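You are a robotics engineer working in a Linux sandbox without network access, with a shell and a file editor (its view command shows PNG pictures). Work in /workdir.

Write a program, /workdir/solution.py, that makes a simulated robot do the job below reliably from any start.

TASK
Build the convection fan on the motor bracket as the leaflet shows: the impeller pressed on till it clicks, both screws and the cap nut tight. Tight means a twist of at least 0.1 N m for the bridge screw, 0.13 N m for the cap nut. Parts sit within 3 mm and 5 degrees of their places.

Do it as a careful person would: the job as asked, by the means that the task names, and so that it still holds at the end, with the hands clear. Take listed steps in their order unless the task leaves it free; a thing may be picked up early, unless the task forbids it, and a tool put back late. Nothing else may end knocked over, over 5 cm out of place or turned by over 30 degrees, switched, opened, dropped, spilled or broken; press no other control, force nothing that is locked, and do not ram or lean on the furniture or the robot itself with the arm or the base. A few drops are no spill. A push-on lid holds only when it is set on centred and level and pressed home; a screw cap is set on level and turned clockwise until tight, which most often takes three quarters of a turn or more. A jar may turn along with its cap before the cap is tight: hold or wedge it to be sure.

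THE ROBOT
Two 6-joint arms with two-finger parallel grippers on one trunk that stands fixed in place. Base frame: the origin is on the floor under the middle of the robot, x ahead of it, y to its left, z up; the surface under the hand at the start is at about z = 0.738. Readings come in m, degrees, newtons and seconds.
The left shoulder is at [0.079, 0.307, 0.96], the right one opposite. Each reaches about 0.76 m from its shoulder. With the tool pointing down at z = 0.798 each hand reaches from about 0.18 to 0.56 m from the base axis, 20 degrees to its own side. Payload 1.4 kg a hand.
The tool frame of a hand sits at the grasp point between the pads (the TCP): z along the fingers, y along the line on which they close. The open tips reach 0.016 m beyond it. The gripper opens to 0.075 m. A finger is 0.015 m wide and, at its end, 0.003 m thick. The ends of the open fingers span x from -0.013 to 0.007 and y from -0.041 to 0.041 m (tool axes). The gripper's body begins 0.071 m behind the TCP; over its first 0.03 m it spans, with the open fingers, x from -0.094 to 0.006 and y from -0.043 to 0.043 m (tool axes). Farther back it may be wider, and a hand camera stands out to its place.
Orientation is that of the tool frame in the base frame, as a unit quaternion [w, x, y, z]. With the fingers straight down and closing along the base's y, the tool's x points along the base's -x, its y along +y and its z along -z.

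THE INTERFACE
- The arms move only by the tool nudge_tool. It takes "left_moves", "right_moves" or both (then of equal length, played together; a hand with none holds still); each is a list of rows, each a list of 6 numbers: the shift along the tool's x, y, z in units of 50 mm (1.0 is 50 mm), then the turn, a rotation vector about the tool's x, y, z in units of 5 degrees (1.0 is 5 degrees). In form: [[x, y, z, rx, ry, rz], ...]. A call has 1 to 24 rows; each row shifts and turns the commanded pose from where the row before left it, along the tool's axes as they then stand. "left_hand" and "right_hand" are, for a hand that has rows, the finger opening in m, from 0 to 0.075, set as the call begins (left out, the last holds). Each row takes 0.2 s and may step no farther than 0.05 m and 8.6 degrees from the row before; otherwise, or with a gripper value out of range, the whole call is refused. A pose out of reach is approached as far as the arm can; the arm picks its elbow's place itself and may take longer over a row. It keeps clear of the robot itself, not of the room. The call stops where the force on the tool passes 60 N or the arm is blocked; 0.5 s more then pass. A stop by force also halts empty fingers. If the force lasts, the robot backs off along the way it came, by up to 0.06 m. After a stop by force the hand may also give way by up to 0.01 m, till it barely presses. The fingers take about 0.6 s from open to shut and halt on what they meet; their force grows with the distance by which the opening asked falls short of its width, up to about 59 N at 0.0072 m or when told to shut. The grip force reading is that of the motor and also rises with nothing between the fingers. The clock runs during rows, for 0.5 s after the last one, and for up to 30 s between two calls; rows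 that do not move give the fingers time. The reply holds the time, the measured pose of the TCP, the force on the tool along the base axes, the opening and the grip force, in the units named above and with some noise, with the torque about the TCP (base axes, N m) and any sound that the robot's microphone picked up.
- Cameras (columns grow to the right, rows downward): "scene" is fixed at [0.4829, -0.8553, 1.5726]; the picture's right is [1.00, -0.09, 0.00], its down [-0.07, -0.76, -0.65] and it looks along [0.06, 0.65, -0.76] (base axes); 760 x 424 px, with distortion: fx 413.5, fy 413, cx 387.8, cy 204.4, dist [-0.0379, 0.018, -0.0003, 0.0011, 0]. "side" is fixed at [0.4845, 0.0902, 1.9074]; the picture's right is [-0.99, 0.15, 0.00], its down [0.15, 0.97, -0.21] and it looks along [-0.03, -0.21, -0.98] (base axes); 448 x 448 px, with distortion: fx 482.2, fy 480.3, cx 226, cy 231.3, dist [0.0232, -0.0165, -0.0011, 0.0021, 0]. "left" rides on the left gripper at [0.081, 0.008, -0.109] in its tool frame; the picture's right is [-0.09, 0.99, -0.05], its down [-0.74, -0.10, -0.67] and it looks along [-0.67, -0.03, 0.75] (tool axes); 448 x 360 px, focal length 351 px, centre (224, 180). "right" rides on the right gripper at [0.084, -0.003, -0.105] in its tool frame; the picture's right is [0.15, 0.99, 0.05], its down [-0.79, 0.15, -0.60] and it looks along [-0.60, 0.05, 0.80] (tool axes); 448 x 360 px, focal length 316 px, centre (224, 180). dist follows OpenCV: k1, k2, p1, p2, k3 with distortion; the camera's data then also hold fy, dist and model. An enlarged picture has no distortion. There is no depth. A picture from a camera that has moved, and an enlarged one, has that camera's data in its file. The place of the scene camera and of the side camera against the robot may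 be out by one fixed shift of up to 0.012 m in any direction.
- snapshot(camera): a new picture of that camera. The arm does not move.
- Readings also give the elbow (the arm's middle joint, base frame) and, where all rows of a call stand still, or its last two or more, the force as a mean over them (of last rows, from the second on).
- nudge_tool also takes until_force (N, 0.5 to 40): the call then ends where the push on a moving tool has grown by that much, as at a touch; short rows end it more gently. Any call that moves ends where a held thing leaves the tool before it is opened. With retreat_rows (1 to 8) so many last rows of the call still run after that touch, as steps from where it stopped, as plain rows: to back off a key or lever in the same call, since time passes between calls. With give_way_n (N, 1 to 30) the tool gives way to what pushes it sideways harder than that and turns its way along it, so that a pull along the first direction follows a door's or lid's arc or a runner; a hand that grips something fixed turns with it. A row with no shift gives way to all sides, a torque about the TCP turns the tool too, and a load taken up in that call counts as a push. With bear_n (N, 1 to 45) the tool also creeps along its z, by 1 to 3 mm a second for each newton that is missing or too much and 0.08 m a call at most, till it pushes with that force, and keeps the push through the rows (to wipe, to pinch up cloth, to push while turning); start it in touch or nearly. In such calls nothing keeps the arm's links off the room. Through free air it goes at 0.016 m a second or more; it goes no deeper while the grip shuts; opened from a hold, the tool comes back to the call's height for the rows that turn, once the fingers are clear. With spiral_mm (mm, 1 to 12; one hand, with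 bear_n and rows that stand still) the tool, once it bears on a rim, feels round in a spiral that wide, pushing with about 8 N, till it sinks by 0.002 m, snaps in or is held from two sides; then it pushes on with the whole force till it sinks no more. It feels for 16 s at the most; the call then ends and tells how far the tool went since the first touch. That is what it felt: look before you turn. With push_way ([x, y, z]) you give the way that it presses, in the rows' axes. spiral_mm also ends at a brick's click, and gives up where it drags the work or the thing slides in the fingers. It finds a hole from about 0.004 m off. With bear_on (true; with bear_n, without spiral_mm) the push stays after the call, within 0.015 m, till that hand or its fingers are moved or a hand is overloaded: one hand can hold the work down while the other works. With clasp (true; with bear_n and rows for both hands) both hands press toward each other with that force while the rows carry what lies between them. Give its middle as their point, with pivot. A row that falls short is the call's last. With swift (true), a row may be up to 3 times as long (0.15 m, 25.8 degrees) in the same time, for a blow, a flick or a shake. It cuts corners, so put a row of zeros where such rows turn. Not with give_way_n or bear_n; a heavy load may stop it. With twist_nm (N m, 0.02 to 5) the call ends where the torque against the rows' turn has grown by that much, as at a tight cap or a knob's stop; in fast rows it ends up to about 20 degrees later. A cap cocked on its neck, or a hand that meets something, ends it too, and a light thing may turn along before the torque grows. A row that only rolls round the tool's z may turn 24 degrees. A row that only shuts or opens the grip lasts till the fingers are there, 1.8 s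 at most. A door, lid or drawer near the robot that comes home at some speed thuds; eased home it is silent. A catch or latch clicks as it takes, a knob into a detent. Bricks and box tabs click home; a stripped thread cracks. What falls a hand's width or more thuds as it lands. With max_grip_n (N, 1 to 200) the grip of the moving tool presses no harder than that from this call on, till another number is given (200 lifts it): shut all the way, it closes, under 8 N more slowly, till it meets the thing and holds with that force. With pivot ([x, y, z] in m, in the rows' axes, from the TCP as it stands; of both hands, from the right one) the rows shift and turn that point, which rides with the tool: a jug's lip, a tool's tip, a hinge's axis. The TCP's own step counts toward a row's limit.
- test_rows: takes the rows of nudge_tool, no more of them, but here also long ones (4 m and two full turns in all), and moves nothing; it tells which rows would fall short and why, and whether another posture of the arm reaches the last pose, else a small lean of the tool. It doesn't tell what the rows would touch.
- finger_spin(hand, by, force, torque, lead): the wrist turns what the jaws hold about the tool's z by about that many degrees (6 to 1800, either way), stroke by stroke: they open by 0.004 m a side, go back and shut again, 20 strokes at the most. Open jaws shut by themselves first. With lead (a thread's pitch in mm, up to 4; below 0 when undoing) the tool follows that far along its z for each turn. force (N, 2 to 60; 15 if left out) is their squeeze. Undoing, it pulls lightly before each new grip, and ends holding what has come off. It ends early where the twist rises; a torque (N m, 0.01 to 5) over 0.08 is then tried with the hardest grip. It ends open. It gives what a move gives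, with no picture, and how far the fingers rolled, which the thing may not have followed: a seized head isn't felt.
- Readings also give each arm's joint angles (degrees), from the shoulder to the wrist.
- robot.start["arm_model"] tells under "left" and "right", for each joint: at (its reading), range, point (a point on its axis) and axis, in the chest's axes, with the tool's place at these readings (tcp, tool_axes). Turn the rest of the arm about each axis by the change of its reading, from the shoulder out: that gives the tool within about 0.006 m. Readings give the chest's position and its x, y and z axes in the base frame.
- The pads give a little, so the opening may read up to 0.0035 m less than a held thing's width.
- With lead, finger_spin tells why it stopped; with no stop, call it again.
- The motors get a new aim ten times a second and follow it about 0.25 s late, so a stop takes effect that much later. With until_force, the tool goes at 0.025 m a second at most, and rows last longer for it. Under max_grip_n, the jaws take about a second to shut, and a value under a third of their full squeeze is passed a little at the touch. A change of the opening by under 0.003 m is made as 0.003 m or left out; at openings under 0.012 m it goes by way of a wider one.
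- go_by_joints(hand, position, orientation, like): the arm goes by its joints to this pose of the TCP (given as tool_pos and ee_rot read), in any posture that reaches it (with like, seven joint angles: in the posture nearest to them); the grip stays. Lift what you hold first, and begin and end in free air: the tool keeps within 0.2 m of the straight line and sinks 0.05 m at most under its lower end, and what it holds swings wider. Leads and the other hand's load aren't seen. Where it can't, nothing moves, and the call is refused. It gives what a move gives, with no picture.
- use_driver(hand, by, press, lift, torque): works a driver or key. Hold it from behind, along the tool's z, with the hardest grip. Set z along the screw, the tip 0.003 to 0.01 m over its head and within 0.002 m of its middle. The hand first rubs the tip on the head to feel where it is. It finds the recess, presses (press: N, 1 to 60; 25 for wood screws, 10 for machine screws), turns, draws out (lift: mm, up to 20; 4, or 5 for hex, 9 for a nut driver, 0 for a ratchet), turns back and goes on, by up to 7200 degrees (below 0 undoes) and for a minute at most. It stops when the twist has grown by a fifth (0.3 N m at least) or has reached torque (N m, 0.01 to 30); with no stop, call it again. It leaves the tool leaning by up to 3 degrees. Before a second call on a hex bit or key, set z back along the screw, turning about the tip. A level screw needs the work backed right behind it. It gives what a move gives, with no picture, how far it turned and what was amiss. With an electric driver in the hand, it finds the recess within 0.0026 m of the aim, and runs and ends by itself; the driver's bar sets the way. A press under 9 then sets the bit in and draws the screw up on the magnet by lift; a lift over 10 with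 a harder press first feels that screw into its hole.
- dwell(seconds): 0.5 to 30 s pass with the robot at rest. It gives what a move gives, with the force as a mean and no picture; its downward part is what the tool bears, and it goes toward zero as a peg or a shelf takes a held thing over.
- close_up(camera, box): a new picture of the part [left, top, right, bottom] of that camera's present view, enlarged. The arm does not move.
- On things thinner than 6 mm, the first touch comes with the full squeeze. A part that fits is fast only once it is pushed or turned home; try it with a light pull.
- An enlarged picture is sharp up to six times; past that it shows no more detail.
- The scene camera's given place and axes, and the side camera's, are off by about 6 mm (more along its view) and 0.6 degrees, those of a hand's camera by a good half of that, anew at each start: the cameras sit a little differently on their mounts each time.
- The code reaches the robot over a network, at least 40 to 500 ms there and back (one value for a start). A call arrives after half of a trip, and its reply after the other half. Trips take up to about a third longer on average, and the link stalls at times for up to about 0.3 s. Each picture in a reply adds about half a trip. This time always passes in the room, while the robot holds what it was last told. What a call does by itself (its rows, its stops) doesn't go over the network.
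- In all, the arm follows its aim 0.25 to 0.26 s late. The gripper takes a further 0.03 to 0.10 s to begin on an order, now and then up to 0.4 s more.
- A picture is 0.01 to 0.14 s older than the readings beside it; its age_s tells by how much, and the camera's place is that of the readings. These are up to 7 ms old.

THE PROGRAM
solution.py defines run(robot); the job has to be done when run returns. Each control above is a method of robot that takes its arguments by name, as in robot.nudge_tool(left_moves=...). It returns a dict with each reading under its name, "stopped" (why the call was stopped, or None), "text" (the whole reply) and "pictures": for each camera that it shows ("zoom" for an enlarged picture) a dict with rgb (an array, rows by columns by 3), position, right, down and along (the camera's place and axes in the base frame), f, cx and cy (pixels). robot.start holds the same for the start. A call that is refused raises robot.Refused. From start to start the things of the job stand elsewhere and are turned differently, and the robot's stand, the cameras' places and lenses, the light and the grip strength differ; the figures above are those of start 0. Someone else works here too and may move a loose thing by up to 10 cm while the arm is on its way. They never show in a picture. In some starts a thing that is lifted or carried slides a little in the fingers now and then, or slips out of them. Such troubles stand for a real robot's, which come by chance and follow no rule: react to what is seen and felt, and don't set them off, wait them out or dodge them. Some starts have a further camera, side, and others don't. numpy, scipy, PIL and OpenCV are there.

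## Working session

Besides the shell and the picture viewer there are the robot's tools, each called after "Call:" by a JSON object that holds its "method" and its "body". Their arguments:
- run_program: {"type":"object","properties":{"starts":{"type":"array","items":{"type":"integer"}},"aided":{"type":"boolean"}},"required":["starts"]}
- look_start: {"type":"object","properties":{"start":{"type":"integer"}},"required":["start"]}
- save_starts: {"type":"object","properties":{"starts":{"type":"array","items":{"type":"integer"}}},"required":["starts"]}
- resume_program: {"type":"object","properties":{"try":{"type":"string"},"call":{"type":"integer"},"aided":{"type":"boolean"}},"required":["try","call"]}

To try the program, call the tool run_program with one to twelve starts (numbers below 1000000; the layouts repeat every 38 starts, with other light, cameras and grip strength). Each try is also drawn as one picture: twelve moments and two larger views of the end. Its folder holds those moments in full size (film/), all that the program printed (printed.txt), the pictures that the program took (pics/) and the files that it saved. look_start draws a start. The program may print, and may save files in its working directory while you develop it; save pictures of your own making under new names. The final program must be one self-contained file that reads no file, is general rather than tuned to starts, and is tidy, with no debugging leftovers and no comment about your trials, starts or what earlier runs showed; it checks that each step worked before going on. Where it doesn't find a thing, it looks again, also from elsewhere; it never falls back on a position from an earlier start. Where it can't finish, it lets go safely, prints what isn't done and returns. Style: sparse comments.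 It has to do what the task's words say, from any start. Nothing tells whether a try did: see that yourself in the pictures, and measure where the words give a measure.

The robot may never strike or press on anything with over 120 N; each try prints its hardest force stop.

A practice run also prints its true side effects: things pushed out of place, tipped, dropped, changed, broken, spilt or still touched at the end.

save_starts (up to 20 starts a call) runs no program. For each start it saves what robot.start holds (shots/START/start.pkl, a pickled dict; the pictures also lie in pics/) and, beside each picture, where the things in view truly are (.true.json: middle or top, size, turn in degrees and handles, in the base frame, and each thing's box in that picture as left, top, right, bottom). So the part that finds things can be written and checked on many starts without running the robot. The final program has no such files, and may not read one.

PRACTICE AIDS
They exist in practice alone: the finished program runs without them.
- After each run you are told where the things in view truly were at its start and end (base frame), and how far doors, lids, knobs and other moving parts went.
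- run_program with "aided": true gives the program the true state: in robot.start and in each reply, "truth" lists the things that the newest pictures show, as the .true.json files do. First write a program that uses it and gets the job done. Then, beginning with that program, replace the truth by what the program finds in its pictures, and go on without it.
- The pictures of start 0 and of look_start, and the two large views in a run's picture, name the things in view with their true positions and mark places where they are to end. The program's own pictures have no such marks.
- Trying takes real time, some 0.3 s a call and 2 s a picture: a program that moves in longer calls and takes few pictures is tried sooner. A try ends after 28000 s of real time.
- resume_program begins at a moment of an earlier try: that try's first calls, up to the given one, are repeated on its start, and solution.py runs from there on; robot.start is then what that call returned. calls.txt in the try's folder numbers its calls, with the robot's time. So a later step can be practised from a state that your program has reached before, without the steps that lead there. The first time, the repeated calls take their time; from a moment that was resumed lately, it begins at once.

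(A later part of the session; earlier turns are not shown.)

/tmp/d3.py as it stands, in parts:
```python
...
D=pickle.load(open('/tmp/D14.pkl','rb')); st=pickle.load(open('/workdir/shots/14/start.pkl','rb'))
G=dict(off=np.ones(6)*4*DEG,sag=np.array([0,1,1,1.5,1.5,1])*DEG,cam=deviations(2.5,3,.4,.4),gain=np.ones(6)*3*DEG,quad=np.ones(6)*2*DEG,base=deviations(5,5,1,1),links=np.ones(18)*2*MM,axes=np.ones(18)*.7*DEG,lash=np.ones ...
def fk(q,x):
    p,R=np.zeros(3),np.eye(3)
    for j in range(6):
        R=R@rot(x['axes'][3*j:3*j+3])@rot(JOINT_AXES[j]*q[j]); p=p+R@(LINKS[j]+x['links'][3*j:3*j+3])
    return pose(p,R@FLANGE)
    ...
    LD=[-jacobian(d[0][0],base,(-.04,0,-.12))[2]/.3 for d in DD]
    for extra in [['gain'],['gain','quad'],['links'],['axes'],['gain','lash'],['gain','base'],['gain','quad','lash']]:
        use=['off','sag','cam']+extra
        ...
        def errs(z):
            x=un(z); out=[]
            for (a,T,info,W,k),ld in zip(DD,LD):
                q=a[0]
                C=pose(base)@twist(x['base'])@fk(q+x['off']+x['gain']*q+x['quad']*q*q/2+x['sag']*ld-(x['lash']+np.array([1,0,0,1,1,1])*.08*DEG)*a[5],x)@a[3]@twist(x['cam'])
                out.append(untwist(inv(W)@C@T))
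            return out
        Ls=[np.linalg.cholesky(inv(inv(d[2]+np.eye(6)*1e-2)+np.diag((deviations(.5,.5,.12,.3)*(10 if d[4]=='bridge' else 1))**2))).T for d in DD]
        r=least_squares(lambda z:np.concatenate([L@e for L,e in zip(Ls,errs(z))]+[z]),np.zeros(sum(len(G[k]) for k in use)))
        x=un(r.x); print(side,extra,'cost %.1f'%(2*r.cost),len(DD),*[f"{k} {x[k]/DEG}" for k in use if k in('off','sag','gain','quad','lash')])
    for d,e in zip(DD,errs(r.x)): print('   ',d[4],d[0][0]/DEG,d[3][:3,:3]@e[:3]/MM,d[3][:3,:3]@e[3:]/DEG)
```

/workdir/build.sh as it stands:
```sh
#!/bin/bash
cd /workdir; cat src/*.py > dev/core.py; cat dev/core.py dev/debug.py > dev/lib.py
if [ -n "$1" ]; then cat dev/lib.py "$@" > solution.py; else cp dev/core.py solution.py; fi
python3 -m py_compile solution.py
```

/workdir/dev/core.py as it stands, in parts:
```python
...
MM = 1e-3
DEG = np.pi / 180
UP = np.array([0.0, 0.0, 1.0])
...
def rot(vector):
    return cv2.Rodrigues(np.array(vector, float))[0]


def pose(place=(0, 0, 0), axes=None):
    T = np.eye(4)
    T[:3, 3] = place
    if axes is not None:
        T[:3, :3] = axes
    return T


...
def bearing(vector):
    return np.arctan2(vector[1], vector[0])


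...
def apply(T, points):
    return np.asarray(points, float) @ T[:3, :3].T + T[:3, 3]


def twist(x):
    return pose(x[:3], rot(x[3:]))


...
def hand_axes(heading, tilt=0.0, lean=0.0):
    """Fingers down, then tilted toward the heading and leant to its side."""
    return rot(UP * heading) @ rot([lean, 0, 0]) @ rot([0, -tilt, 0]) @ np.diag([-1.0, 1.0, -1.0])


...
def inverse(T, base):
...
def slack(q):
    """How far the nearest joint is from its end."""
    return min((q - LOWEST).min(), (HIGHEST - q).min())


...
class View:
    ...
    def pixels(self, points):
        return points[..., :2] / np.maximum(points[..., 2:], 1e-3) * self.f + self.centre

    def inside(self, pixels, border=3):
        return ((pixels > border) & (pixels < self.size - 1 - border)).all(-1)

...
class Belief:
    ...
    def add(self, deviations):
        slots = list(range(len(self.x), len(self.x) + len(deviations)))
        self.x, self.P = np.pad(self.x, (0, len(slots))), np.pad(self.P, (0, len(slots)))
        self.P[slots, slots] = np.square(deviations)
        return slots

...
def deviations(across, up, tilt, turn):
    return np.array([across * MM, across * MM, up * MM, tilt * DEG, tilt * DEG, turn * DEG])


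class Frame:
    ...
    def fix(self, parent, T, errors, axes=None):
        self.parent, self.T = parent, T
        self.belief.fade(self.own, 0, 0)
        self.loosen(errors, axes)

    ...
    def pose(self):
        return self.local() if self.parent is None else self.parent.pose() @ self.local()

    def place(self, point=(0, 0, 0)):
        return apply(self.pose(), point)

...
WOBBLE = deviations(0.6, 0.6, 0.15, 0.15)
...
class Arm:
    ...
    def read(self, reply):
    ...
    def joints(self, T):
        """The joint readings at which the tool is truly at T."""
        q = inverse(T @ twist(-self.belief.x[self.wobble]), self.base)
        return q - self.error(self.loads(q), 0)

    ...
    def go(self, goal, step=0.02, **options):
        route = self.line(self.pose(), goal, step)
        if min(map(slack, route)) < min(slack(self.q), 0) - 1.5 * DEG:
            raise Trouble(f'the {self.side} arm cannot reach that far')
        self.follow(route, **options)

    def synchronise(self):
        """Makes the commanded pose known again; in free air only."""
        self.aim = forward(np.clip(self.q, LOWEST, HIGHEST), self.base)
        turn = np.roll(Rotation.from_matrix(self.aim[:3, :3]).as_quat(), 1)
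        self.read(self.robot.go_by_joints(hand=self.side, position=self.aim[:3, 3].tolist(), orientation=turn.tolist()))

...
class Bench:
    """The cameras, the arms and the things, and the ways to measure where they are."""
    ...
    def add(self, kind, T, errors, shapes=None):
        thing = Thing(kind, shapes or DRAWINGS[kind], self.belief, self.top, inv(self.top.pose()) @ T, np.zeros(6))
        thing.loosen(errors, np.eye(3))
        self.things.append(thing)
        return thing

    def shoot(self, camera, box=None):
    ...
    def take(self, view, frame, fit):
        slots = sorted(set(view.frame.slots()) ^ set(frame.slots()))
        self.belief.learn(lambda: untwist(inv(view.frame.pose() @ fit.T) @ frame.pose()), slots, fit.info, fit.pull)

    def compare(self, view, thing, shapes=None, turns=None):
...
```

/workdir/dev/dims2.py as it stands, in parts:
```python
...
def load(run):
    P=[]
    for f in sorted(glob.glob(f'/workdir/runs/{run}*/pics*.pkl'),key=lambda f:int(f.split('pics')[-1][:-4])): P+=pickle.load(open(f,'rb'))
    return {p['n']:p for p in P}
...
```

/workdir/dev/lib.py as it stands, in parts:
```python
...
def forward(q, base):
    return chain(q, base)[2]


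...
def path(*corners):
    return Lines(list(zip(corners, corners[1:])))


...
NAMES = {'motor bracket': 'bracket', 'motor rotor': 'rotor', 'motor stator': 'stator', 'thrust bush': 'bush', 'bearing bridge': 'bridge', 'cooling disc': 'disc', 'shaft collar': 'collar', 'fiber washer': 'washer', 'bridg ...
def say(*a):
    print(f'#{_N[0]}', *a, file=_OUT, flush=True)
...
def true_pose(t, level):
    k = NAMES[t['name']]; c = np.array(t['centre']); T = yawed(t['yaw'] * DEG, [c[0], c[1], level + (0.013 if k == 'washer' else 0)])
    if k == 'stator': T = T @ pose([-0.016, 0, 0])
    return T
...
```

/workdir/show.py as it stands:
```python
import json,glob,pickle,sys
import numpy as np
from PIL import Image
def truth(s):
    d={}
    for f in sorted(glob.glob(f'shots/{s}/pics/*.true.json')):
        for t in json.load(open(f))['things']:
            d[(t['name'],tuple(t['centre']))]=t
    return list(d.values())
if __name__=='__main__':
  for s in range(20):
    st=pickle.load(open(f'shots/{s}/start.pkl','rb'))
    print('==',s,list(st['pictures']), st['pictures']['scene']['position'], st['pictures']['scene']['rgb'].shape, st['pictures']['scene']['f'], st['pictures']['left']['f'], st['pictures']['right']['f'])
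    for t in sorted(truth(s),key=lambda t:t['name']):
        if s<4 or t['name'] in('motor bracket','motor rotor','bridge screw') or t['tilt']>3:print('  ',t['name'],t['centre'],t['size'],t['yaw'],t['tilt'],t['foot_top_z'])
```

```bash
cd /workdir && python3 - <<'EOF'
s=open('/tmp/d3.py').read()
s=s.replace("lash=np.ones(6)*.2*DEG)","lash=np.ones(6)*.2*DEG,shift=np.ones(3)*.03,tsh=np.ones(3)*.02,roll=np.ones(1)*3*DEG,world=np.ones(3)*3*DEG)")
s=s.replace("[['gain'],['gain','quad'],['links'],['axes'],['gain','lash'],['gain','base'],['gain','quad','lash']]","[['shift'],['tsh'],['world'],['shift','tsh'],['shift','roll'],['shift','gain'],['shift','base'],['shift','world']]")
s=s.replace("C=pose(base)@twist","C=pose(base+x['shift'])@twist").replace("a[5],x)@a[3]@twist(x['cam'])","a[5],x); C[:3,:3]=rot(x['world'])@C[:3,:3]; C=C@pose(x['tsh'])@a[3]@twist(x['cam'])")
s=s.replace("R=R@rot(x['axes']","R=R@rot(UP*x['roll'][0]*(j==2))@rot(x['axes']")
s=s.replace("""*[f"{k} {x[k]/DEG}" for k in use if k in('off','sag','gain','quad','lash')]""","""*[f"{k} {x[k]/(MM if k in ('shift','tsh') else DEG)}" for k in use if k not in('cam',)]""")
s=s.replace("deviations(.5,.5,.12,.3)","deviations(.5,.5,.15,.5 if d[4]=='bracket' else 3)")
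open('/tmp/d3.py','w').write(s)
EOF
python3 /tmp/d3.py; tail -40 runs/009_start14/printed.txt; python3 -c "
from show import truth
for t in truth(14): print({k:v for k,v in t.items() if k!='box'})"
```

```text
left ['shift'] cost 177.7 11 off [ 0.67  1.09 -2.01 -1.31  1.97 -4.27] sag [ 0.   -0.5   4.21 -1.28  1.6  -0.  ] shift [3.28 4.58 7.29]
left ['tsh'] cost 251.3 11 off [ 1.22  0.44 -2.61 -0.55  1.78 -3.54] sag [ 0.   -0.35  4.36 -1.53  0.21 -0.  ] tsh [-0.6  -2.59 -5.31]
left ['world'] cost 251.8 11 off [ 1.11  0.06 -2.41 -0.75  1.5  -3.96] sag [-0.   -0.24  4.36 -1.22  0.82 -0.  ] world [-0.09  0.44 -0.22]
left ['shift', 'tsh'] cost 174.0 11 off [ 0.69  1.14 -2.03 -1.29  1.99 -4.05] sag [ 0.   -0.51  4.18 -1.52  1.33 -0.  ] shift [3.22 4.83 6.09] tsh [ 0.5  -4.2  -3.84]
left ['shift', 'roll'] cost 173.5 11 off [ 0.18  1.11 -1.95 -1.37  2.29 -4.26] sag [ 0.   -0.49  4.24 -1.33  1.41 -0.  ] shift [3.82 4.57 7.92] roll [0.64]
left ['shift', 'gain'] cost 112.1 11 off [ 0.84 -0.93  1.7  -0.9   1.76 -4.49] sag [ 0.    1.99  1.21 -1.38  0.06 -0.  ] shift [6.72 4.15 8.98] gain [ 0.7  -3.07 -1.   -0.82 -2.03  0.49]
left ['shift', 'base'] cost 93.7 11 off [ 1.02  0.62 -0.4  -0.58  2.88 -4.27] sag [-0.    0.27  1.26  0.71  1.42 -0.  ] shift [1.28 3.05 2.05] base [ 0.    0.    0.    0.65 -0.92  0.06]
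left ['shift', 'world'] cost 177.2 11 off [ 0.65  1.03 -2.01 -1.35  1.94 -4.05] sag [-0.   -0.49  4.24 -1.28  1.66 -0.  ] shift [3.27 4.68 7.15] world [-0.01  0.03  0.3 ]
    bracket [-38.74  29.42  -9.44  60.23   0.46  -0.28] [-0.92 -0.35  0.28] [ 0.09  0.21 -0.17]
    bracket [-40.    17.04  28.33  13.9   -1.79   3.37] [-0.37 -0.55  0.92] [-0.2   0.13  0.  ]
    bracket [-32.75  44.28 -32.29  73.55   7.14  69.94] [1.53 1.35 1.47] [0.39 0.01 0.05]
    bracket [-48.68  32.71 -10.58  57.21 -13.29 -43.9 ] [0.25 0.46 2.71] [ 0.04  0.31 -0.22]
    bracket [-40.04  39.82 -16.67  56.17  -2.28   3.43] [-1.31  0.6   1.87] [ 0.27  0.37 -0.01]
    short spacer [-25.82  16.32  31.34  37.82   0.46  37.04] [ 0.27 -0.26 -0.74] [0.19 0.18 0.32]
    short spacer [-34.77   2.74  52.12  16.09 -19.21 -38.72] [0.74 0.54 0.66] [0.01 0.18 0.13]
    stator [-20.69  32.24   4.76  48.47   0.58  37.33] [-0.09 -1.16 -2.07] [-0.72 -0.28  0.  ]
    stator [-27.13  18.63  30.43  21.47 -18.49 -36.28] [-0.42  0.2  -0.67] [-0.05 -0.14  1.11]
    bush [ -6.15  48.28 -21.    57.83   0.64  37.44] [ 0.4  -0.43 -2.46] [0.45 0.29 0.28]
    bush [-11.57  32.85  11.04  26.65 -18.17 -35.06] [-0.35  0.08 -1.21] [0.51 0.15 0.14]
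right ['shift'] cost 269.3 13 off [ 1.01  0.75 -1.5   2.24  2.57 -2.21] sag [ 0.   -0.48  4.61 -1.15  1.49 -0.  ] shift [21.93  2.57  5.11]
right ['tsh'] cost 2354.5 13 off [ 0.16  5.04 -6.31  3.64  2.75 -1.17] sag [-0.   -1.98  4.58  1.92 -7.76  0.  ] tsh [ 0.46 -0.39  0.05]
right ['world'] cost 2070.5 13 off [-0.18  7.24 -6.79  5.6   1.65 -2.73] sag [ 0.   -2.44  2.93  2.38 -3.44  0.  ] world [-0.27 -2.31 -1.51]
right ['shift', 'tsh'] cost 266.6 13 off [ 1.01  0.85 -1.55  2.19  2.56 -2.21] sag [-0.   -0.52  4.66 -0.98  1.66 -0.  ] shift [21.9   2.53  6.28] tsh [ 4.22 -0.85  1.43]
right ['shift', 'roll'] cost 269.1 13 off [ 0.89  0.78 -1.53  2.23  2.63 -2.2 ] sag [ 0.   -0.49  4.63 -1.15  1.45 -0.  ] shift [21.85  2.55  5.18] roll [0.16]
right ['shift', 'gain'] cost 175.7 13 off [ 1.16 -0.56  2.05  2.62  2.48 -2.  ] sag [-0.    2.66  0.76 -1.36 -0.35  0.  ] shift [20.74  1.72  6.77] gain [-0.27 -4.81 -1.35 -0.95 -1.37  0.3 ]
right ['shift', 'base'] cost 135.5 13 off [ 0.56  0.49 -0.33  3.02  1.92 -2.14] sag [-0.   -0.06  2.25  0.54  1.09 -0.01] shift [19.13  4.78  0.07] base [ 0.03  0.01  0.   -0.67 -0.71  0.04]
right ['shift', 'world'] cost 251.0 13 off [ 0.94  1.47 -1.55  2.53  2.3  -3.09] sag [ 0.   -0.67  4.15 -1.13  1.81 -0.  ] shift [21.45  2.4   5.31] world [-0.2  -0.4  -1.14]
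    bracket [37.23 26.53 -5.38 58.36 -0.28 -0.3 ] [-0.61 -1.21  1.27] [-0.47  0.48  0.03]
    bracket [37.86 12.31 32.82 11.16 -2.39  3.1 ] [-1.42  0.13  1.51] [ 0.09 -0.01  0.34]
    bracket [ 30.45  37.62 -22.86  67.09 -11.86 -63.54] [ 1.49 -0.24  1.41] [-0.32  0.27  0.03]
    bracket [46.35 26.69 -2.58 51.86  8.4  50.67] [ 0.07 -0.46  2.39] [-0.44  0.46  0.11]
    bracket [37.42 34.35 -8.59 49.79 -2.53  3.35] [-1.27 -0.36  1.77] [-0.3   0.52 -0.01]
    long spacer [41.26 16.98 29.31 34.89 -0.55 36.87] [0.   0.23 0.54] [0.35 0.26 0.63]
    long spacer [ 32.76   3.08  50.93  12.54 -19.79 -38.76] [ 0.13 -0.07  1.5 ] [-0.06 -0.12  0.67]
    short spacer [24.39 39.47 -6.1  47.64 -0.1  37.25] [ 0.7  -0.22 -2.21] [0.18 0.17 0.64]
    short spacer [ 18.57  25.73  21.99  18.63 -18.68 -35.32] [ 0.04  0.6  -0.52] [-0.07 -0.25  0.68]
    bridge [  5.88  42.34 -10.65  49.7    0.13  37.47] [ 0.21  0.55 -2.16] [0.46 0.72 0.06]
    bridge [  0.2   28.12  18.51  19.88 -18.93 -35.58] [ 5.08  5.59 -6.05] [ 3.13 -0.37 -0.13]
    impeller [-9.66 28.74 11.21 41.5   0.05 37.37] [ 0.3  -0.63 -3.97] [-0.36  0.02  0.9 ]
    impeller [-16.77  14.81  36.18  15.06 -19.48 -36.55] [-0.17  0.81 -2.43] [-0.03 -0.25  0.83]
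{'name': 'motor bracket', 'centre': [0.442, -0.009, 0.778], 'size': [0.16, 0.11, 0.058], 'yaw': 179.0, 'tilt': 0, 'foot_top_z': [0.749, 0.807]}
{'name': 'long spacer', 'centre': [0.294, -0.092, 0.757], 'size': [0.016, 0.016, 0.016], 'yaw': -17.0, 'tilt': 0, 'foot_top_z': [0.749, 0.765]}
{'name': 'short spacer', 'centre': [0.337, 0.18, 0.755], 'size': [0.016, 0.016, 0.012], 'yaw': 3.0, 'tilt': 0, 'foot_top_z': [0.749, 0.761]}
{'name': 'long spacer', 'centre': [0.298, -0.189, 0.757], 'size': [0.016, 0.016, 0.016], 'yaw': -123.0, 'tilt': 0, 'foot_top_z': [0.749, 0.765]}
{'name': 'short spacer', 'centre': [0.453, -0.123, 0.755], 'size': [0.016, 0.016, 0.012], 'yaw': 116.0, 'tilt': 0, 'foot_top_z': [0.749, 0.761]}
{'name': 'motor rotor', 'centre': [0.585, 0.086, 0.808], 'size': [0.03, 0.03, 0.119], 'yaw': 68.0, 'tilt': 0, 'foot_top_z': [0.749, 0.868]}
{'name': 'motor stator', 'centre': [0.431, 0.175, 0.763], 'size': [0.104, 0.054, 0.029], 'yaw': 32.0, 'tilt': 0, 'foot_top_z': [0.749, 0.778]}
{'name': 'thrust bush', 'centre': [0.521, 0.267, 0.754], 'size': [0.016, 0.016, 0.01], 'yaw': 6.0, 'tilt': 0, 'foot_top_z': [0.749, 0.759]}
{'name': 'bearing bridge', 'centre': [0.5, -0.256, 0.753], 'size': [0.074, 0.022, 0.009], 'yaw': -176.0, 'tilt': 0, 'foot_top_z': [0.749, 0.758]}
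{'name': 'cooling disc', 'centre': [0.298, 0.004, 0.755], 'size': [0.054, 0.054, 0.012], 'yaw': -106.0, 'tilt': 0, 'foot_top_z': [0.749, 0.761]}
{'name': 'shaft collar', 'centre': [0.353, 0.237, 0.755], 'size': [0.016, 0.016, 0.012], 'yaw': 35.0, 'tilt': 0, 'foot_top_z': [0.749, 0.761]}
{'name': 'fiber washer', 'centre': [0.479, -0.171, 0.764], 'size': [0.022, 0.022, 0.004], 'yaw': -105.0, 'tilt': 0, 'foot_top_z': [0.762, 0.766]}
{'name': 'bridge screw', 'centre': [0.419, 0.321, 0.753], 'size': [0.011, 0.011, 0.016], 'yaw': -32.0, 'tilt': 76, 'foot_top_z': [0.743, 0.762]}
{'name': 'bridge screw', 'centre': [0.296, 0.333, 0.753], 'size': [0.011, 0.011, 0.016], 'yaw': -111.0, 'tilt': 76, 'foot_top_z': [0.744, 0.761]}
{'name': 'fan impeller', 'centre': [0.431, -0.364, 0.758], 'size': [0.136, 0.136, 0.018], 'yaw': -36.0, 'tilt': 0, 'foot_top_z': [0.749, 0.767]}
{'name': 'cap nut', 'centre': [0.405, -0.163, 0.757], 'size': [0.027, 0.027, 0.017], 'yaw': -123.0, 'tilt': 0, 'foot_top_z': [0.749, 0.766]}
```

```bash
cd /workdir && python3 - <<'EOF'
import pickle,numpy as np,sys
sys.path.insert(0,'dev')
from lib import *
for s in range(20):
    st=pickle.load(open(f'shots/{s}/start.pkl','rb'))
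    out=[]
    for side,m in(('left',-1),('right',1)):
        M=st['arm_model'][side]; j=M['at']; q=np.array([m*j[0],j[1],j[3]-90,j[4],m*(j[5]-90),m*j[6]])*DEG
        base=np.array(M['point'][0])*[1,1,0]+st['chest position']
        out+=[M['point'][0],(forward(q,base)[:3,3]-st[side+'_tool_pos'])/MM]
    print(s,st['chest position'],st['chest axes'],*out)
print(st['arm_model'])
CALLS,FITS=pickle.load(open('runs/009_start14/log.pkl','rb'))
st=pickle.load(open(f'shots/14/start.pkl','rb'))
for n,name,kw,r in CALLS[::9]:
    if 'chest position' in r:
        out=[]
        for side,m in(('left',-1),('right',1)):
            j=r[side+'_joint angles']; q=np.array([m*j[0],j[1],j[3]-90,j[4],m*(j[5]-90),m*j[6]])*DEG
            base=np.array(st['arm_model'][side]['point'][0])*[1,1,0]+st['chest position']
            out+=[(forward(q,base)[:3,3]-r[side+'_tool_pos'])/MM]
        print(n,r['chest position'],r['chest axes'],*out)
EOF
```

```text
0 [-0.0, 0.0002, 0.9599] [[1.0, 0.0, 0.0], [0.0, 1.0, 0.0], [0.0, 0.0, 1.0]] [0.06, 0.3, -0.0409] [ 0.02  0.34 -0.01] [0.06, -0.3, -0.0409] [-0.03  0.14  0.  ]
1 [0.0001, 0.0001, 0.96] [[1.0, 0.0004, 0.0], [-0.0004, 1.0, 0.0], [0.0, 0.0, 1.0]] [0.06, 0.3, -0.0409] [ 0.21  0.02 -0.15] [0.06, -0.3, -0.0409] [ 0.09 -0.05 -0.14]
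2 [0.0, -0.0002, 0.96] [[1.0, 0.0, 0.0], [0.0, 1.0, 0.0], [0.0, 0.0, 1.0]] [0.06, 0.3, -0.0409] [ 0.05 -0.05 -0.06] [0.06, -0.3, -0.0409] [ 0.01 -0.31 -0.03]
3 [0.0001, 0.0, 0.96] [[1.0, 0.0, 0.0], [0.0, 1.0, 0.0], [0.0, 0.0, 1.0]] [0.06, 0.3, -0.0409] [-0.03 -0.15  0.05] [0.06, -0.3, -0.0409] [ 0.15 -0.29  0.16]
4 [0.0002, -0.0001, 0.96] [[1.0, 0.0001, 0.0], [-0.0001, 1.0, 0.0], [0.0, 0.0, 1.0]] [0.06, 0.3, -0.0409] [ 0.01 -0.36 -0.09] [0.06, -0.3, -0.0409] [ 0.12 -0.05  0.03]
5 [0.0, -0.0, 0.96] [[1.0, 0.0, 0.0], [0.0, 1.0, 0.0], [0.0, 0.0, 1.0]] [0.06, 0.3, -0.0409] [ 0.03  0.1  -0.05] [0.06, -0.3, -0.0409] [-0.23  0.17  0.18]
6 [-0.0001, -0.0001, 0.96] [[1.0, 0.0, 0.0], [0.0, 1.0, 0.0], [0.0, 0.0, 1.0]] [0.06, 0.3, -0.0409] [ 0.   -0.2  -0.07] [0.06, -0.3, -0.0409] [ 0.03 -0.21 -0.08]
7 [-0.0, 0.0001, 0.9599] [[1.0, -0.0005, 0.0], [0.0005, 1.0, 0.0], [0.0, 0.0, 1.0]] [0.06, 0.3, -0.0409] [-0.01  0.25 -0.33] [0.06, -0.3, -0.0409] [ 0.22  0.18 -0.04]
8 [0.0, 0.0, 0.96] [[1.0, 0.0004, 0.0], [-0.0004, 1.0, 0.0], [0.0, 0.0, 1.0]] [0.06, 0.3, -0.0409] [ 0.07 -0.05 -0.18] [0.06, -0.3, -0.0409] [-0.07 -0.21  0.03]
9 [0.0002, -0.0001, 0.96] [[1.0, -0.0002, 0.0], [0.0002, 1.0, 0.0], [0.0, 0.0, 1.0]] [0.06, 0.3, -0.0409] [0.17 0.01 0.23] [0.06, -0.3, -0.0409] [0.42 0.01 0.04]
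10 [-0.0001, -0.0, 0.96] [[1.0, 0.0001, 0.0], [-0.0001, 1.0, 0.0], [0.0, 0.0, 1.0]] [0.06, 0.3, -0.0409] [-0.14 -0.04 -0.01] [0.06, -0.3, -0.0409] [-0.19 -0.23  0.06]
11 [0.0001, 0.0001, 0.9599] [[1.0, -0.0003, 0.0], [0.0003, 1.0, 0.0], [0.0, 0.0, 1.0]] [0.06, 0.3, -0.0409] [ 0.02  0.2  -0.19] [0.06, -0.3, -0.0409] [-0.02  0.19 -0.12]
12 [0.0, 0.0, 0.96] [[1.0, 0.0, 0.0], [0.0, 1.0, 0.0], [0.0, 0.0, 1.0]] [0.06, 0.3, -0.0409] [ 0.02 -0.01  0.05] [0.06, -0.3, -0.0409] [ 0.16  0.1  -0.1 ]
13 [-0.0, 0.0001, 0.96] [[1.0, -0.0003, 0.0], [0.0003, 1.0, 0.0], [0.0, 0.0, 1.0]] [0.06, 0.3, -0.0409] [-0.01  0.14 -0.07] [0.06, -0.3, -0.0409] [-0.15  0.23  0.01]
14 [0.0, 0.0, 0.9597] [[1.0, -0.0004, 0.0], [0.0004, 1.0, 0.0], [0.0, 0.0, 1.0]] [0.06, 0.3, -0.0409] [-0.04  0.32 -0.23] [0.06, -0.3, -0.0409] [ 0.3   0.1  -0.03]
15 [-0.0, -0.0001, 0.96] [[1.0, 0.0, 0.0], [0.0, 1.0, 0.0], [0.0, 0.0, 1.0]] [0.06, 0.3, -0.0409] [-0.1  -0.15  0.03] [0.06, -0.3, -0.0409] [ 0.04 -0.12 -0.11]
16 [0.0002, -0.0, 0.9601] [[1.0, -0.0004, 0.0], [0.0004, 1.0, 0.0], [0.0, 0.0, 1.0]] [0.06, 0.3, -0.0409] [0.04 0.08 0.23] [0.06, -0.3, -0.0409] [0.44 0.16 0.13]
17 [-0.0001, 0.0001, 0.9599] [[1.0, 0.0, 0.0], [0.0, 1.0, 0.0], [0.0, 0.0, 1.0]] [0.06, 0.3, -0.0409] [-0.2   0.12 -0.25] [0.06, -0.3, -0.0409] [-0.11  0.   -0.15]
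18 [0.0001, 0.0, 0.9599] [[1.0, -0.0002, 0.0], [0.0002, 1.0, 0.0], [0.0, 0.0, 1.0]] [0.06, 0.3, -0.0409] [ 0.26  0.03 -0.06] [0.06, -0.3, -0.0409] [ 0.36  0.07 -0.29]
19 [-0.0001, 0.0001, 0.9601] [[1.0, 0.0003, 0.0], [-0.0003, 1.0, 0.0], [0.0, 0.0, 1.0]] [0.06, 0.3, -0.0409] [-0.13  0.02  0.2 ] [0.06, -0.3, -0.0409] [0.11 0.11 0.13]
{'left': {'at': [16.37, 13.67, 0.01, 94.47, 71.66, 90.61, 15.77], 'range': [[-148.0, 173.0], [-88.0, 118.0], [0.0, 0.0], [2.0, 175.0], [-88.0, 88.0], [2.0, 178.0], [-118.0, 118.0]], 'point': [[0.06, 0.3, -0.0409], [0.0792, 0.2943, 0.0], [0.0792, 0.2943, 0.0], [0.139, 0.2768, 0.2565], [0.3803, 0.2059, 0.2373], [0.4185, 0.1947, 0.1634], [0.3808, 0.2061, 0.128]], 'axis': [[0.0, 0.0, -1.0], [0.2819, 0.9595, 0.0], [0.0, 0.0, 0.0], [0.2819, 0.9595, 0.0], [0.2819, 0.9595, 0.0], [0.9595, -0.2819, 0.0035], [-0.0063, -0.0092, 0.9999]], 'slides': [False, False, False, False, False, False, False], 'tcp': [0.3376, 0.2078, -0.0033], 'tool_axes': [[-0.9999, 0.0105, -0.0062], [0.0105, 0.9999, 0.0092], [0.0063, 0.0092, -0.9999]]}, 'right': {'at': [34.85, 21.66, 0.0, 83.7, 74.25, 90.34, 33.8], 'range': [[-148.0, 173.0], [-88.0, 118.0], [0.0, 0.0], [2.0, 175.0], [-88.0, 88.0], [2.0, 178.0], [-118.0, 118.0]], 'point': [[0.06, -0.3, -0.0409], [0.0764, -0.2886, 0.0], [0.0764, -0.2886, 0.0], [0.1564, -0.2329, 0.2454], [0.3633, -0.0888, 0.2383], [0.3961, -0.066, 0.1646], [0.3641, -0.0886, 0.129]], 'axis': [[0.0, 0.0, 1.0], [-0.5714, 0.8207, 0.0], [0.0, 0.0, 0.0], [-0.5714, 0.8207, 0.0], [-0.5714, 0.8207, 0.0], [-0.8207, -0.5714, -0.0069], [0.009, -0.0009, -1.0]], 'slides': [False, False, False, False, False, False, False], 'tcp': [0.3212, -0.0895, -0.0024], 'tool_axes': [[-0.9998, -0.0183, -0.009], [-0.0182, 0.9998, -0.0011], [0.009, -0.0009, -1.0]]}}
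10 [0.0, 0.0, 0.9597] [[1.0, 0.0, 0.0], [0.0, 1.0, 0.0], [0.0, 0.0, 1.0]] [-0.05  0.31 -0.35] [ 0.06 -0.14  0.06]
28 [0.0, 0.0, 0.9597] [[1.0, 0.0, 0.0], [0.0, 1.0, 0.0], [0.0, 0.0, 1.0]] [-0.15  0.12 -0.33] [ 0.06 -0.14  0.06]
37 [0.0, 0.0, 0.9597] [[1.0, 0.0, 0.0], [0.0, 1.0, 0.0], [0.0, 0.0, 1.0]] [ 0.04  0.03 -0.27] [ 0.06 -0.14  0.06]
46 [0.0, 0.0, 0.9597] [[1.0, 0.0, 0.0], [0.0, 1.0, 0.0], [0.0, 0.0, 1.0]] [ 0.15 -0.06 -0.07] [ 0.06 -0.14 -0.04]
55 [0.0, 0.0, 0.9597] [[1.0, 0.0, 0.0], [0.0, 1.0, 0.0], [0.0, 0.0, 1.0]] [-0.01 -0.26 -0.48] [ 0.06 -0.14 -0.04]
64 [0.0, 0.0, 0.9597] [[1.0, 0.0, 0.0], [0.0, 1.0, 0.0], [0.0, 0.0, 1.0]] [-0.01 -0.26 -0.48] [ 0.06 -0.14 -0.04]
73 [0.0, 0.0, 0.9597] [[1.0, 0.0, 0.0], [0.0, 1.0, 0.0], [0.0, 0.0, 1.0]] [-0.01 -0.26 -0.48] [ 0.15 -0.28 -0.15]
82 [0.0, 0.0, 0.9597] [[1.0, 0.0, 0.0], [0.0, 1.0, 0.0], [0.0, 0.0, 1.0]] [-0.01 -0.26 -0.48] [ 0.15 -0.13 -0.24]
109 [0.0, 0.0, 0.9597] [[1.0, 0.0, 0.0], [0.0, 1.0, 0.0], [0.0, 0.0, 1.0]] [-0.11 -0.26 -0.48] [ 0.04 -0.06 -0.21]
118 [0.0, 0.0, 0.9597] [[1.0, 0.0, 0.0], [0.0, 1.0, 0.0], [0.0, 0.0, 1.0]] [-0.11 -0.26 -0.48] [-0.49 -0.19 -0.76]
127 [0.0, 0.0, 0.9597] [[1.0, 0.0, 0.0], [0.0, 1.0, 0.0], [0.0, 0.0, 1.0]] [-0.11 -0.26 -0.48] [-0.02  0.3  -0.66]
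136 [0.0, 0.0, 0.9597] [[1.0, 0.0, 0.0], [0.0, 1.0, 0.0], [0.0, 0.0, 1.0]] [-0.11 -0.26 -0.58] [-0.09  0.18 -0.66]
```

```bash
cd /workdir && cat > dev/e5.py <<'EOF'
WOBBLE[:]=deviations(6,6,.8,.8); SAVE_FITS=False
def main(robot):
    B=Bench(robot); L,R=B.arms; rng=np.random.default_rng(1)
    TR=[t for t in robot.start['truth'] if t['name'] in NAMES]
    level=np.mean([t['centre'][2]-t['size'][2]/2 for t in TR if NAMES[t['name']] not in('washer','screw')])
    B.top.fix(None,pose(UP*level),deviations(0,.3,0,0))
    TH=[B.add(NAMES[t['name']],true_pose(t,level),deviations(.3,0,0,.3)) for t in TR if NAMES[t['name']]!='screw']
    W0=[t.pose() for t in TH]
    park=lambda A:A.go(pose([.26,-.52*A.mirror,.98],hand_axes(-.8*A.mirror,10*DEG)),.04)
    for A in (L,R): A.synchronise(); park(A)
    D=[]
    for A in (L,R):
        good=[t for t in TH if t.kind in('bracket','stator','long spacer','short spacer','bush','bridge','impeller')]
        good.sort(key=lambda t:t.place()[1]*A.mirror)
        for t in good:
            P=t.place(t.middle); k=0
            for _ in range(60):
                h=rng.uniform(.13,.24); Rr=hand_axes(bearing(P-A.base)+rng.uniform(-80,80)*DEG,rng.uniform(-5,40)*DEG,rng.uniform(-20,20)*DEG)
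                T=pose(P-Rr@np.array([-.5*(h-.05),0,h]),Rr); c=apply(T,[.09,0,-.11])
                if slack(A.joints(T))<.1 or T[2,3]<level+.15 or not .3<T[0,3]<.55 or c[0]<.25 or c[0]>.55: continue
                try: A.go(T,.04)
                except Trouble as e: say(e); A.synchronise(); continue
                v=B.shoot(A.side); row=[]
                for o in sorted(good,key=lambda o:-o.size if o.kind!='impeller' else 0):
                    if not v.inside(v.pixels(apply(inv(A.camera.pose()),o.place(o.middle))),10): continue
                    f=B.compare(v,o)
                    if f and f.score>.55 and f.strain<40: B.take(v,o,f); row.append((TH.index(o),o.kind,f.T,f.info,f.pull,f.score))
                say(A.side,[(r[1],round(r[5],2)) for r in row])
                D.append(dict(side=A.side,q=A.q.copy(),play=A.play.copy(),mount=A.mount,base=A.base,fits=row,aim=inverse(A.aim,A.base)))
                k+=1
                if k>=(7 if t.size>.04 else 2): break
        park(A)
    _pk.dump((D,W0),open('cal.pkl','wb'))
EOF
./build.sh dev/e5.py
```

```text
(no output)
```

Call:
{"method": "run_program", "body": {"starts": [14,3,8], "aided": true}}

```text
start 14: the program ran to its end; ended at 228 s after 122 calls; force stops 0; side effects: none; picture: runs/010_start14/film.png
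truly, at the start (base frame, m): motor bracket middle [0.442, -0.009, 0.778], turned 179.0 degrees; long spacer middle [0.294, -0.092, 0.757], turned -17.0 degrees; short spacer middle [0.337, 0.18, 0.755], turned 3.0 degrees; long spacer middle [0.298, -0.189, 0.757], turned -123.0 degrees; short spacer middle [0.453, -0.123, 0.755], turned 116.0 degrees; motor rotor middle [0.585, 0.086, 0.808], turned 68.0 degrees; motor stator middle [0.431, 0.175, 0.763], turned 32.0 degrees; thrust bush middle [0.521, 0.267, 0.754], turned 6.0 degrees; bearing bridge middle [0.5, -0.256, 0.753], turned -176.0 degrees; cooling disc middle [0.298, 0.004, 0.755], turned -106.0 degrees; shaft collar middle [0.353, 0.237, 0.755], turned 35.0 degrees; fiber washer middle [0.479, -0.171, 0.764], turned -105.0 degrees; bridge screw middle [0.419, 0.321, 0.753], turned -32.0 degrees; bridge screw middle [0.296, 0.333, 0.753], turned -111.0 degrees; fan impeller middle [0.431, -0.364, 0.758], turned -36.0 degrees; cap nut middle [0.405, -0.163, 0.757], turned -123.0 degrees
truly, at the end (base frame, m): motor bracket middle [0.442, -0.009, 0.778], turned 179.0 degrees; long spacer middle [0.294, -0.092, 0.757], turned -17.0 degrees; short spacer middle [0.337, 0.18, 0.755], turned 3.0 degrees; long spacer middle [0.298, -0.189, 0.757], turned -123.0 degrees; short spacer middle [0.453, -0.123, 0.755], turned 116.0 degrees; motor rotor middle [0.585, 0.086, 0.808], turned 68.0 degrees; motor stator middle [0.431, 0.175, 0.763], turned 32.0 degrees; thrust bush middle [0.521, 0.267, 0.754], turned 6.0 degrees; bearing bridge middle [0.5, -0.256, 0.753], turned -176.0 degrees; cooling disc middle [0.298, 0.004, 0.755], turned -106.0 degrees; shaft collar middle [0.353, 0.237, 0.755], turned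 35.0 degrees; fiber washer middle [0.479, -0.171, 0.764], turned -105.0 degrees; bridge screw middle [0.419, 0.321, 0.753], turned -32.0 degrees; bridge screw middle [0.296, 0.333, 0.753], turned -111.0 degrees; fan impeller middle [0.431, -0.364, 0.758], turned -36.0 degrees; cap nut middle [0.405, -0.163, 0.757], turned -123.0 degrees

start 3: the program ran to its end; ended at 221 s after 117 calls; force stops 0; side effects: none; picture: runs/010_start3/film.png
truly, at the start (base frame, m): motor bracket middle [0.495, -0.157, 0.765], turned 21.0 degrees; long spacer middle [0.339, -0.292, 0.744], turned -108.0 degrees; short spacer middle [0.603, 0.25, 0.742], turned -43.0 degrees; long spacer middle [0.443, -0.32, 0.744], turned 149.0 degrees; short spacer middle [0.348, -0.115, 0.742], turned -149.0 degrees; motor rotor middle [0.564, -0.338, 0.796], turned 142.0 degrees; motor stator middle [0.456, 0.006, 0.751], turned 174.0 degrees; thrust bush middle [0.471, 0.074, 0.742], turned 174.0 degrees; bearing bridge middle [0.324, -0.208, 0.741], turned -29.0 degrees; cooling disc middle [0.321, -0.35, 0.742], turned -53.0 degrees; shaft collar middle [0.248, -0.306, 0.742], turned 117.0 degrees; fiber washer middle [0.497, -0.311, 0.75], turned 84.0 degrees; bridge screw middle [0.296, -0.114, 0.74], turned -9.0 degrees; bridge screw middle [0.522, 0.117, 0.74], turned 119.0 degrees; fan impeller middle [0.466, -0.486, 0.745], turned -53.0 degrees; cap nut middle [0.301, -0.087, 0.745], turned 114.0 degrees
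truly, at the end (base frame, m): motor bracket middle [0.495, -0.157, 0.765], turned 21.0 degrees; long spacer middle [0.339, -0.292, 0.744], turned -108.0 degrees; short spacer middle [0.603, 0.25, 0.742], turned -43.0 degrees; long spacer middle [0.443, -0.32, 0.744], turned 149.0 degrees; short spacer middle [0.348, -0.115, 0.742], turned -149.0 degrees; motor rotor middle [0.564, -0.338, 0.796], turned 142.0 degrees; motor stator middle [0.456, 0.006, 0.751], turned 174.0 degrees; thrust bush middle [0.471, 0.074, 0.742], turned 174.0 degrees; bearing bridge middle [0.324, -0.208, 0.741], turned -29.0 degrees; cooling disc middle [0.321, -0.35, 0.742], turned -53.0 degrees; shaft collar middle [0.248, -0.306, 0.742], turned 117.0 degrees; fiber washer middle [0.497, -0.311, 0.75], turned 84.0 degrees; bridge screw middle [0.296, -0.114, 0.74], turned -9.0 degrees; bridge screw middle [0.522, 0.117, 0.74], turned 119.0 degrees; fan impeller middle [0.466, -0.486, 0.745], turned -53.0 degrees; cap nut middle [0.301, -0.087, 0.745], turned 114.0 degrees

start 8: the program ran to its end; ended at 177 s after 88 calls; force stops 0; side effects: none; picture: runs/010_start8/film.png
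truly, at the start (base frame, m): motor bracket middle [0.553, 0.092, 0.777], turned 169.0 degrees; long spacer middle [0.645, -0.028, 0.756], turned 98.0 degrees; short spacer middle [0.408, -0.101, 0.754], turned 8.0 degrees; long spacer middle [0.413, 0.085, 0.756], turned -65.0 degrees; short spacer middle [0.695, -0.12, 0.754], turned -17.0 degrees; motor rotor middle [0.374, 0.175, 0.808], turned -105.0 degrees; motor stator middle [0.43, 0.468, 0.763], turned 13.0 degrees; thrust bush middle [0.438, 0.136, 0.754], turned 40.0 degrees; bearing bridge middle [0.546, -0.158, 0.753], turned 131.0 degrees; cooling disc middle [0.529, -0.012, 0.754], turned 107.0 degrees; shaft collar middle [0.537, -0.277, 0.754], turned -89.0 degrees; fiber washer middle [0.477, 0.228, 0.764], turned -50.0 degrees; bridge screw middle [0.344, 0.238, 0.752], turned -171.0 degrees; bridge screw middle [0.528, 0.225, 0.752], turned 75.0 degrees; fan impeller middle [0.684, -0.299, 0.757], turned 95.0 degrees; cap nut middle [0.423, -0.158, 0.757], turned -108.0 degrees
truly, at the end (base frame, m): motor bracket middle [0.553, 0.092, 0.777], turned 169.0 degrees; long spacer middle [0.645, -0.028, 0.756], turned 98.0 degrees; short spacer middle [0.408, -0.101, 0.754], turned 8.0 degrees; long spacer middle [0.413, 0.085, 0.756], turned -65.0 degrees; short spacer middle [0.695, -0.12, 0.754], turned -17.0 degrees; motor rotor middle [0.374, 0.175, 0.808], turned -105.0 degrees; motor stator middle [0.43, 0.468, 0.763], turned 13.0 degrees; thrust bush middle [0.438, 0.136, 0.754], turned 40.0 degrees; bearing bridge middle [0.546, -0.158, 0.753], turned 131.0 degrees; cooling disc middle [0.529, -0.012, 0.754], turned 107.0 degrees; shaft collar middle [0.537, -0.277, 0.754], turned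 -89.0 degrees; fiber washer middle [0.477, 0.228, 0.764], turned -50.0 degrees; bridge screw middle [0.344, 0.238, 0.752], turned -171.0 degrees; bridge screw middle [0.528, 0.225, 0.752], turned 75.0 degrees; fan impeller middle [0.684, -0.299, 0.757], turned 95.0 degrees; cap nut middle [0.423, -0.158, 0.757], turned -108.0 degrees
```

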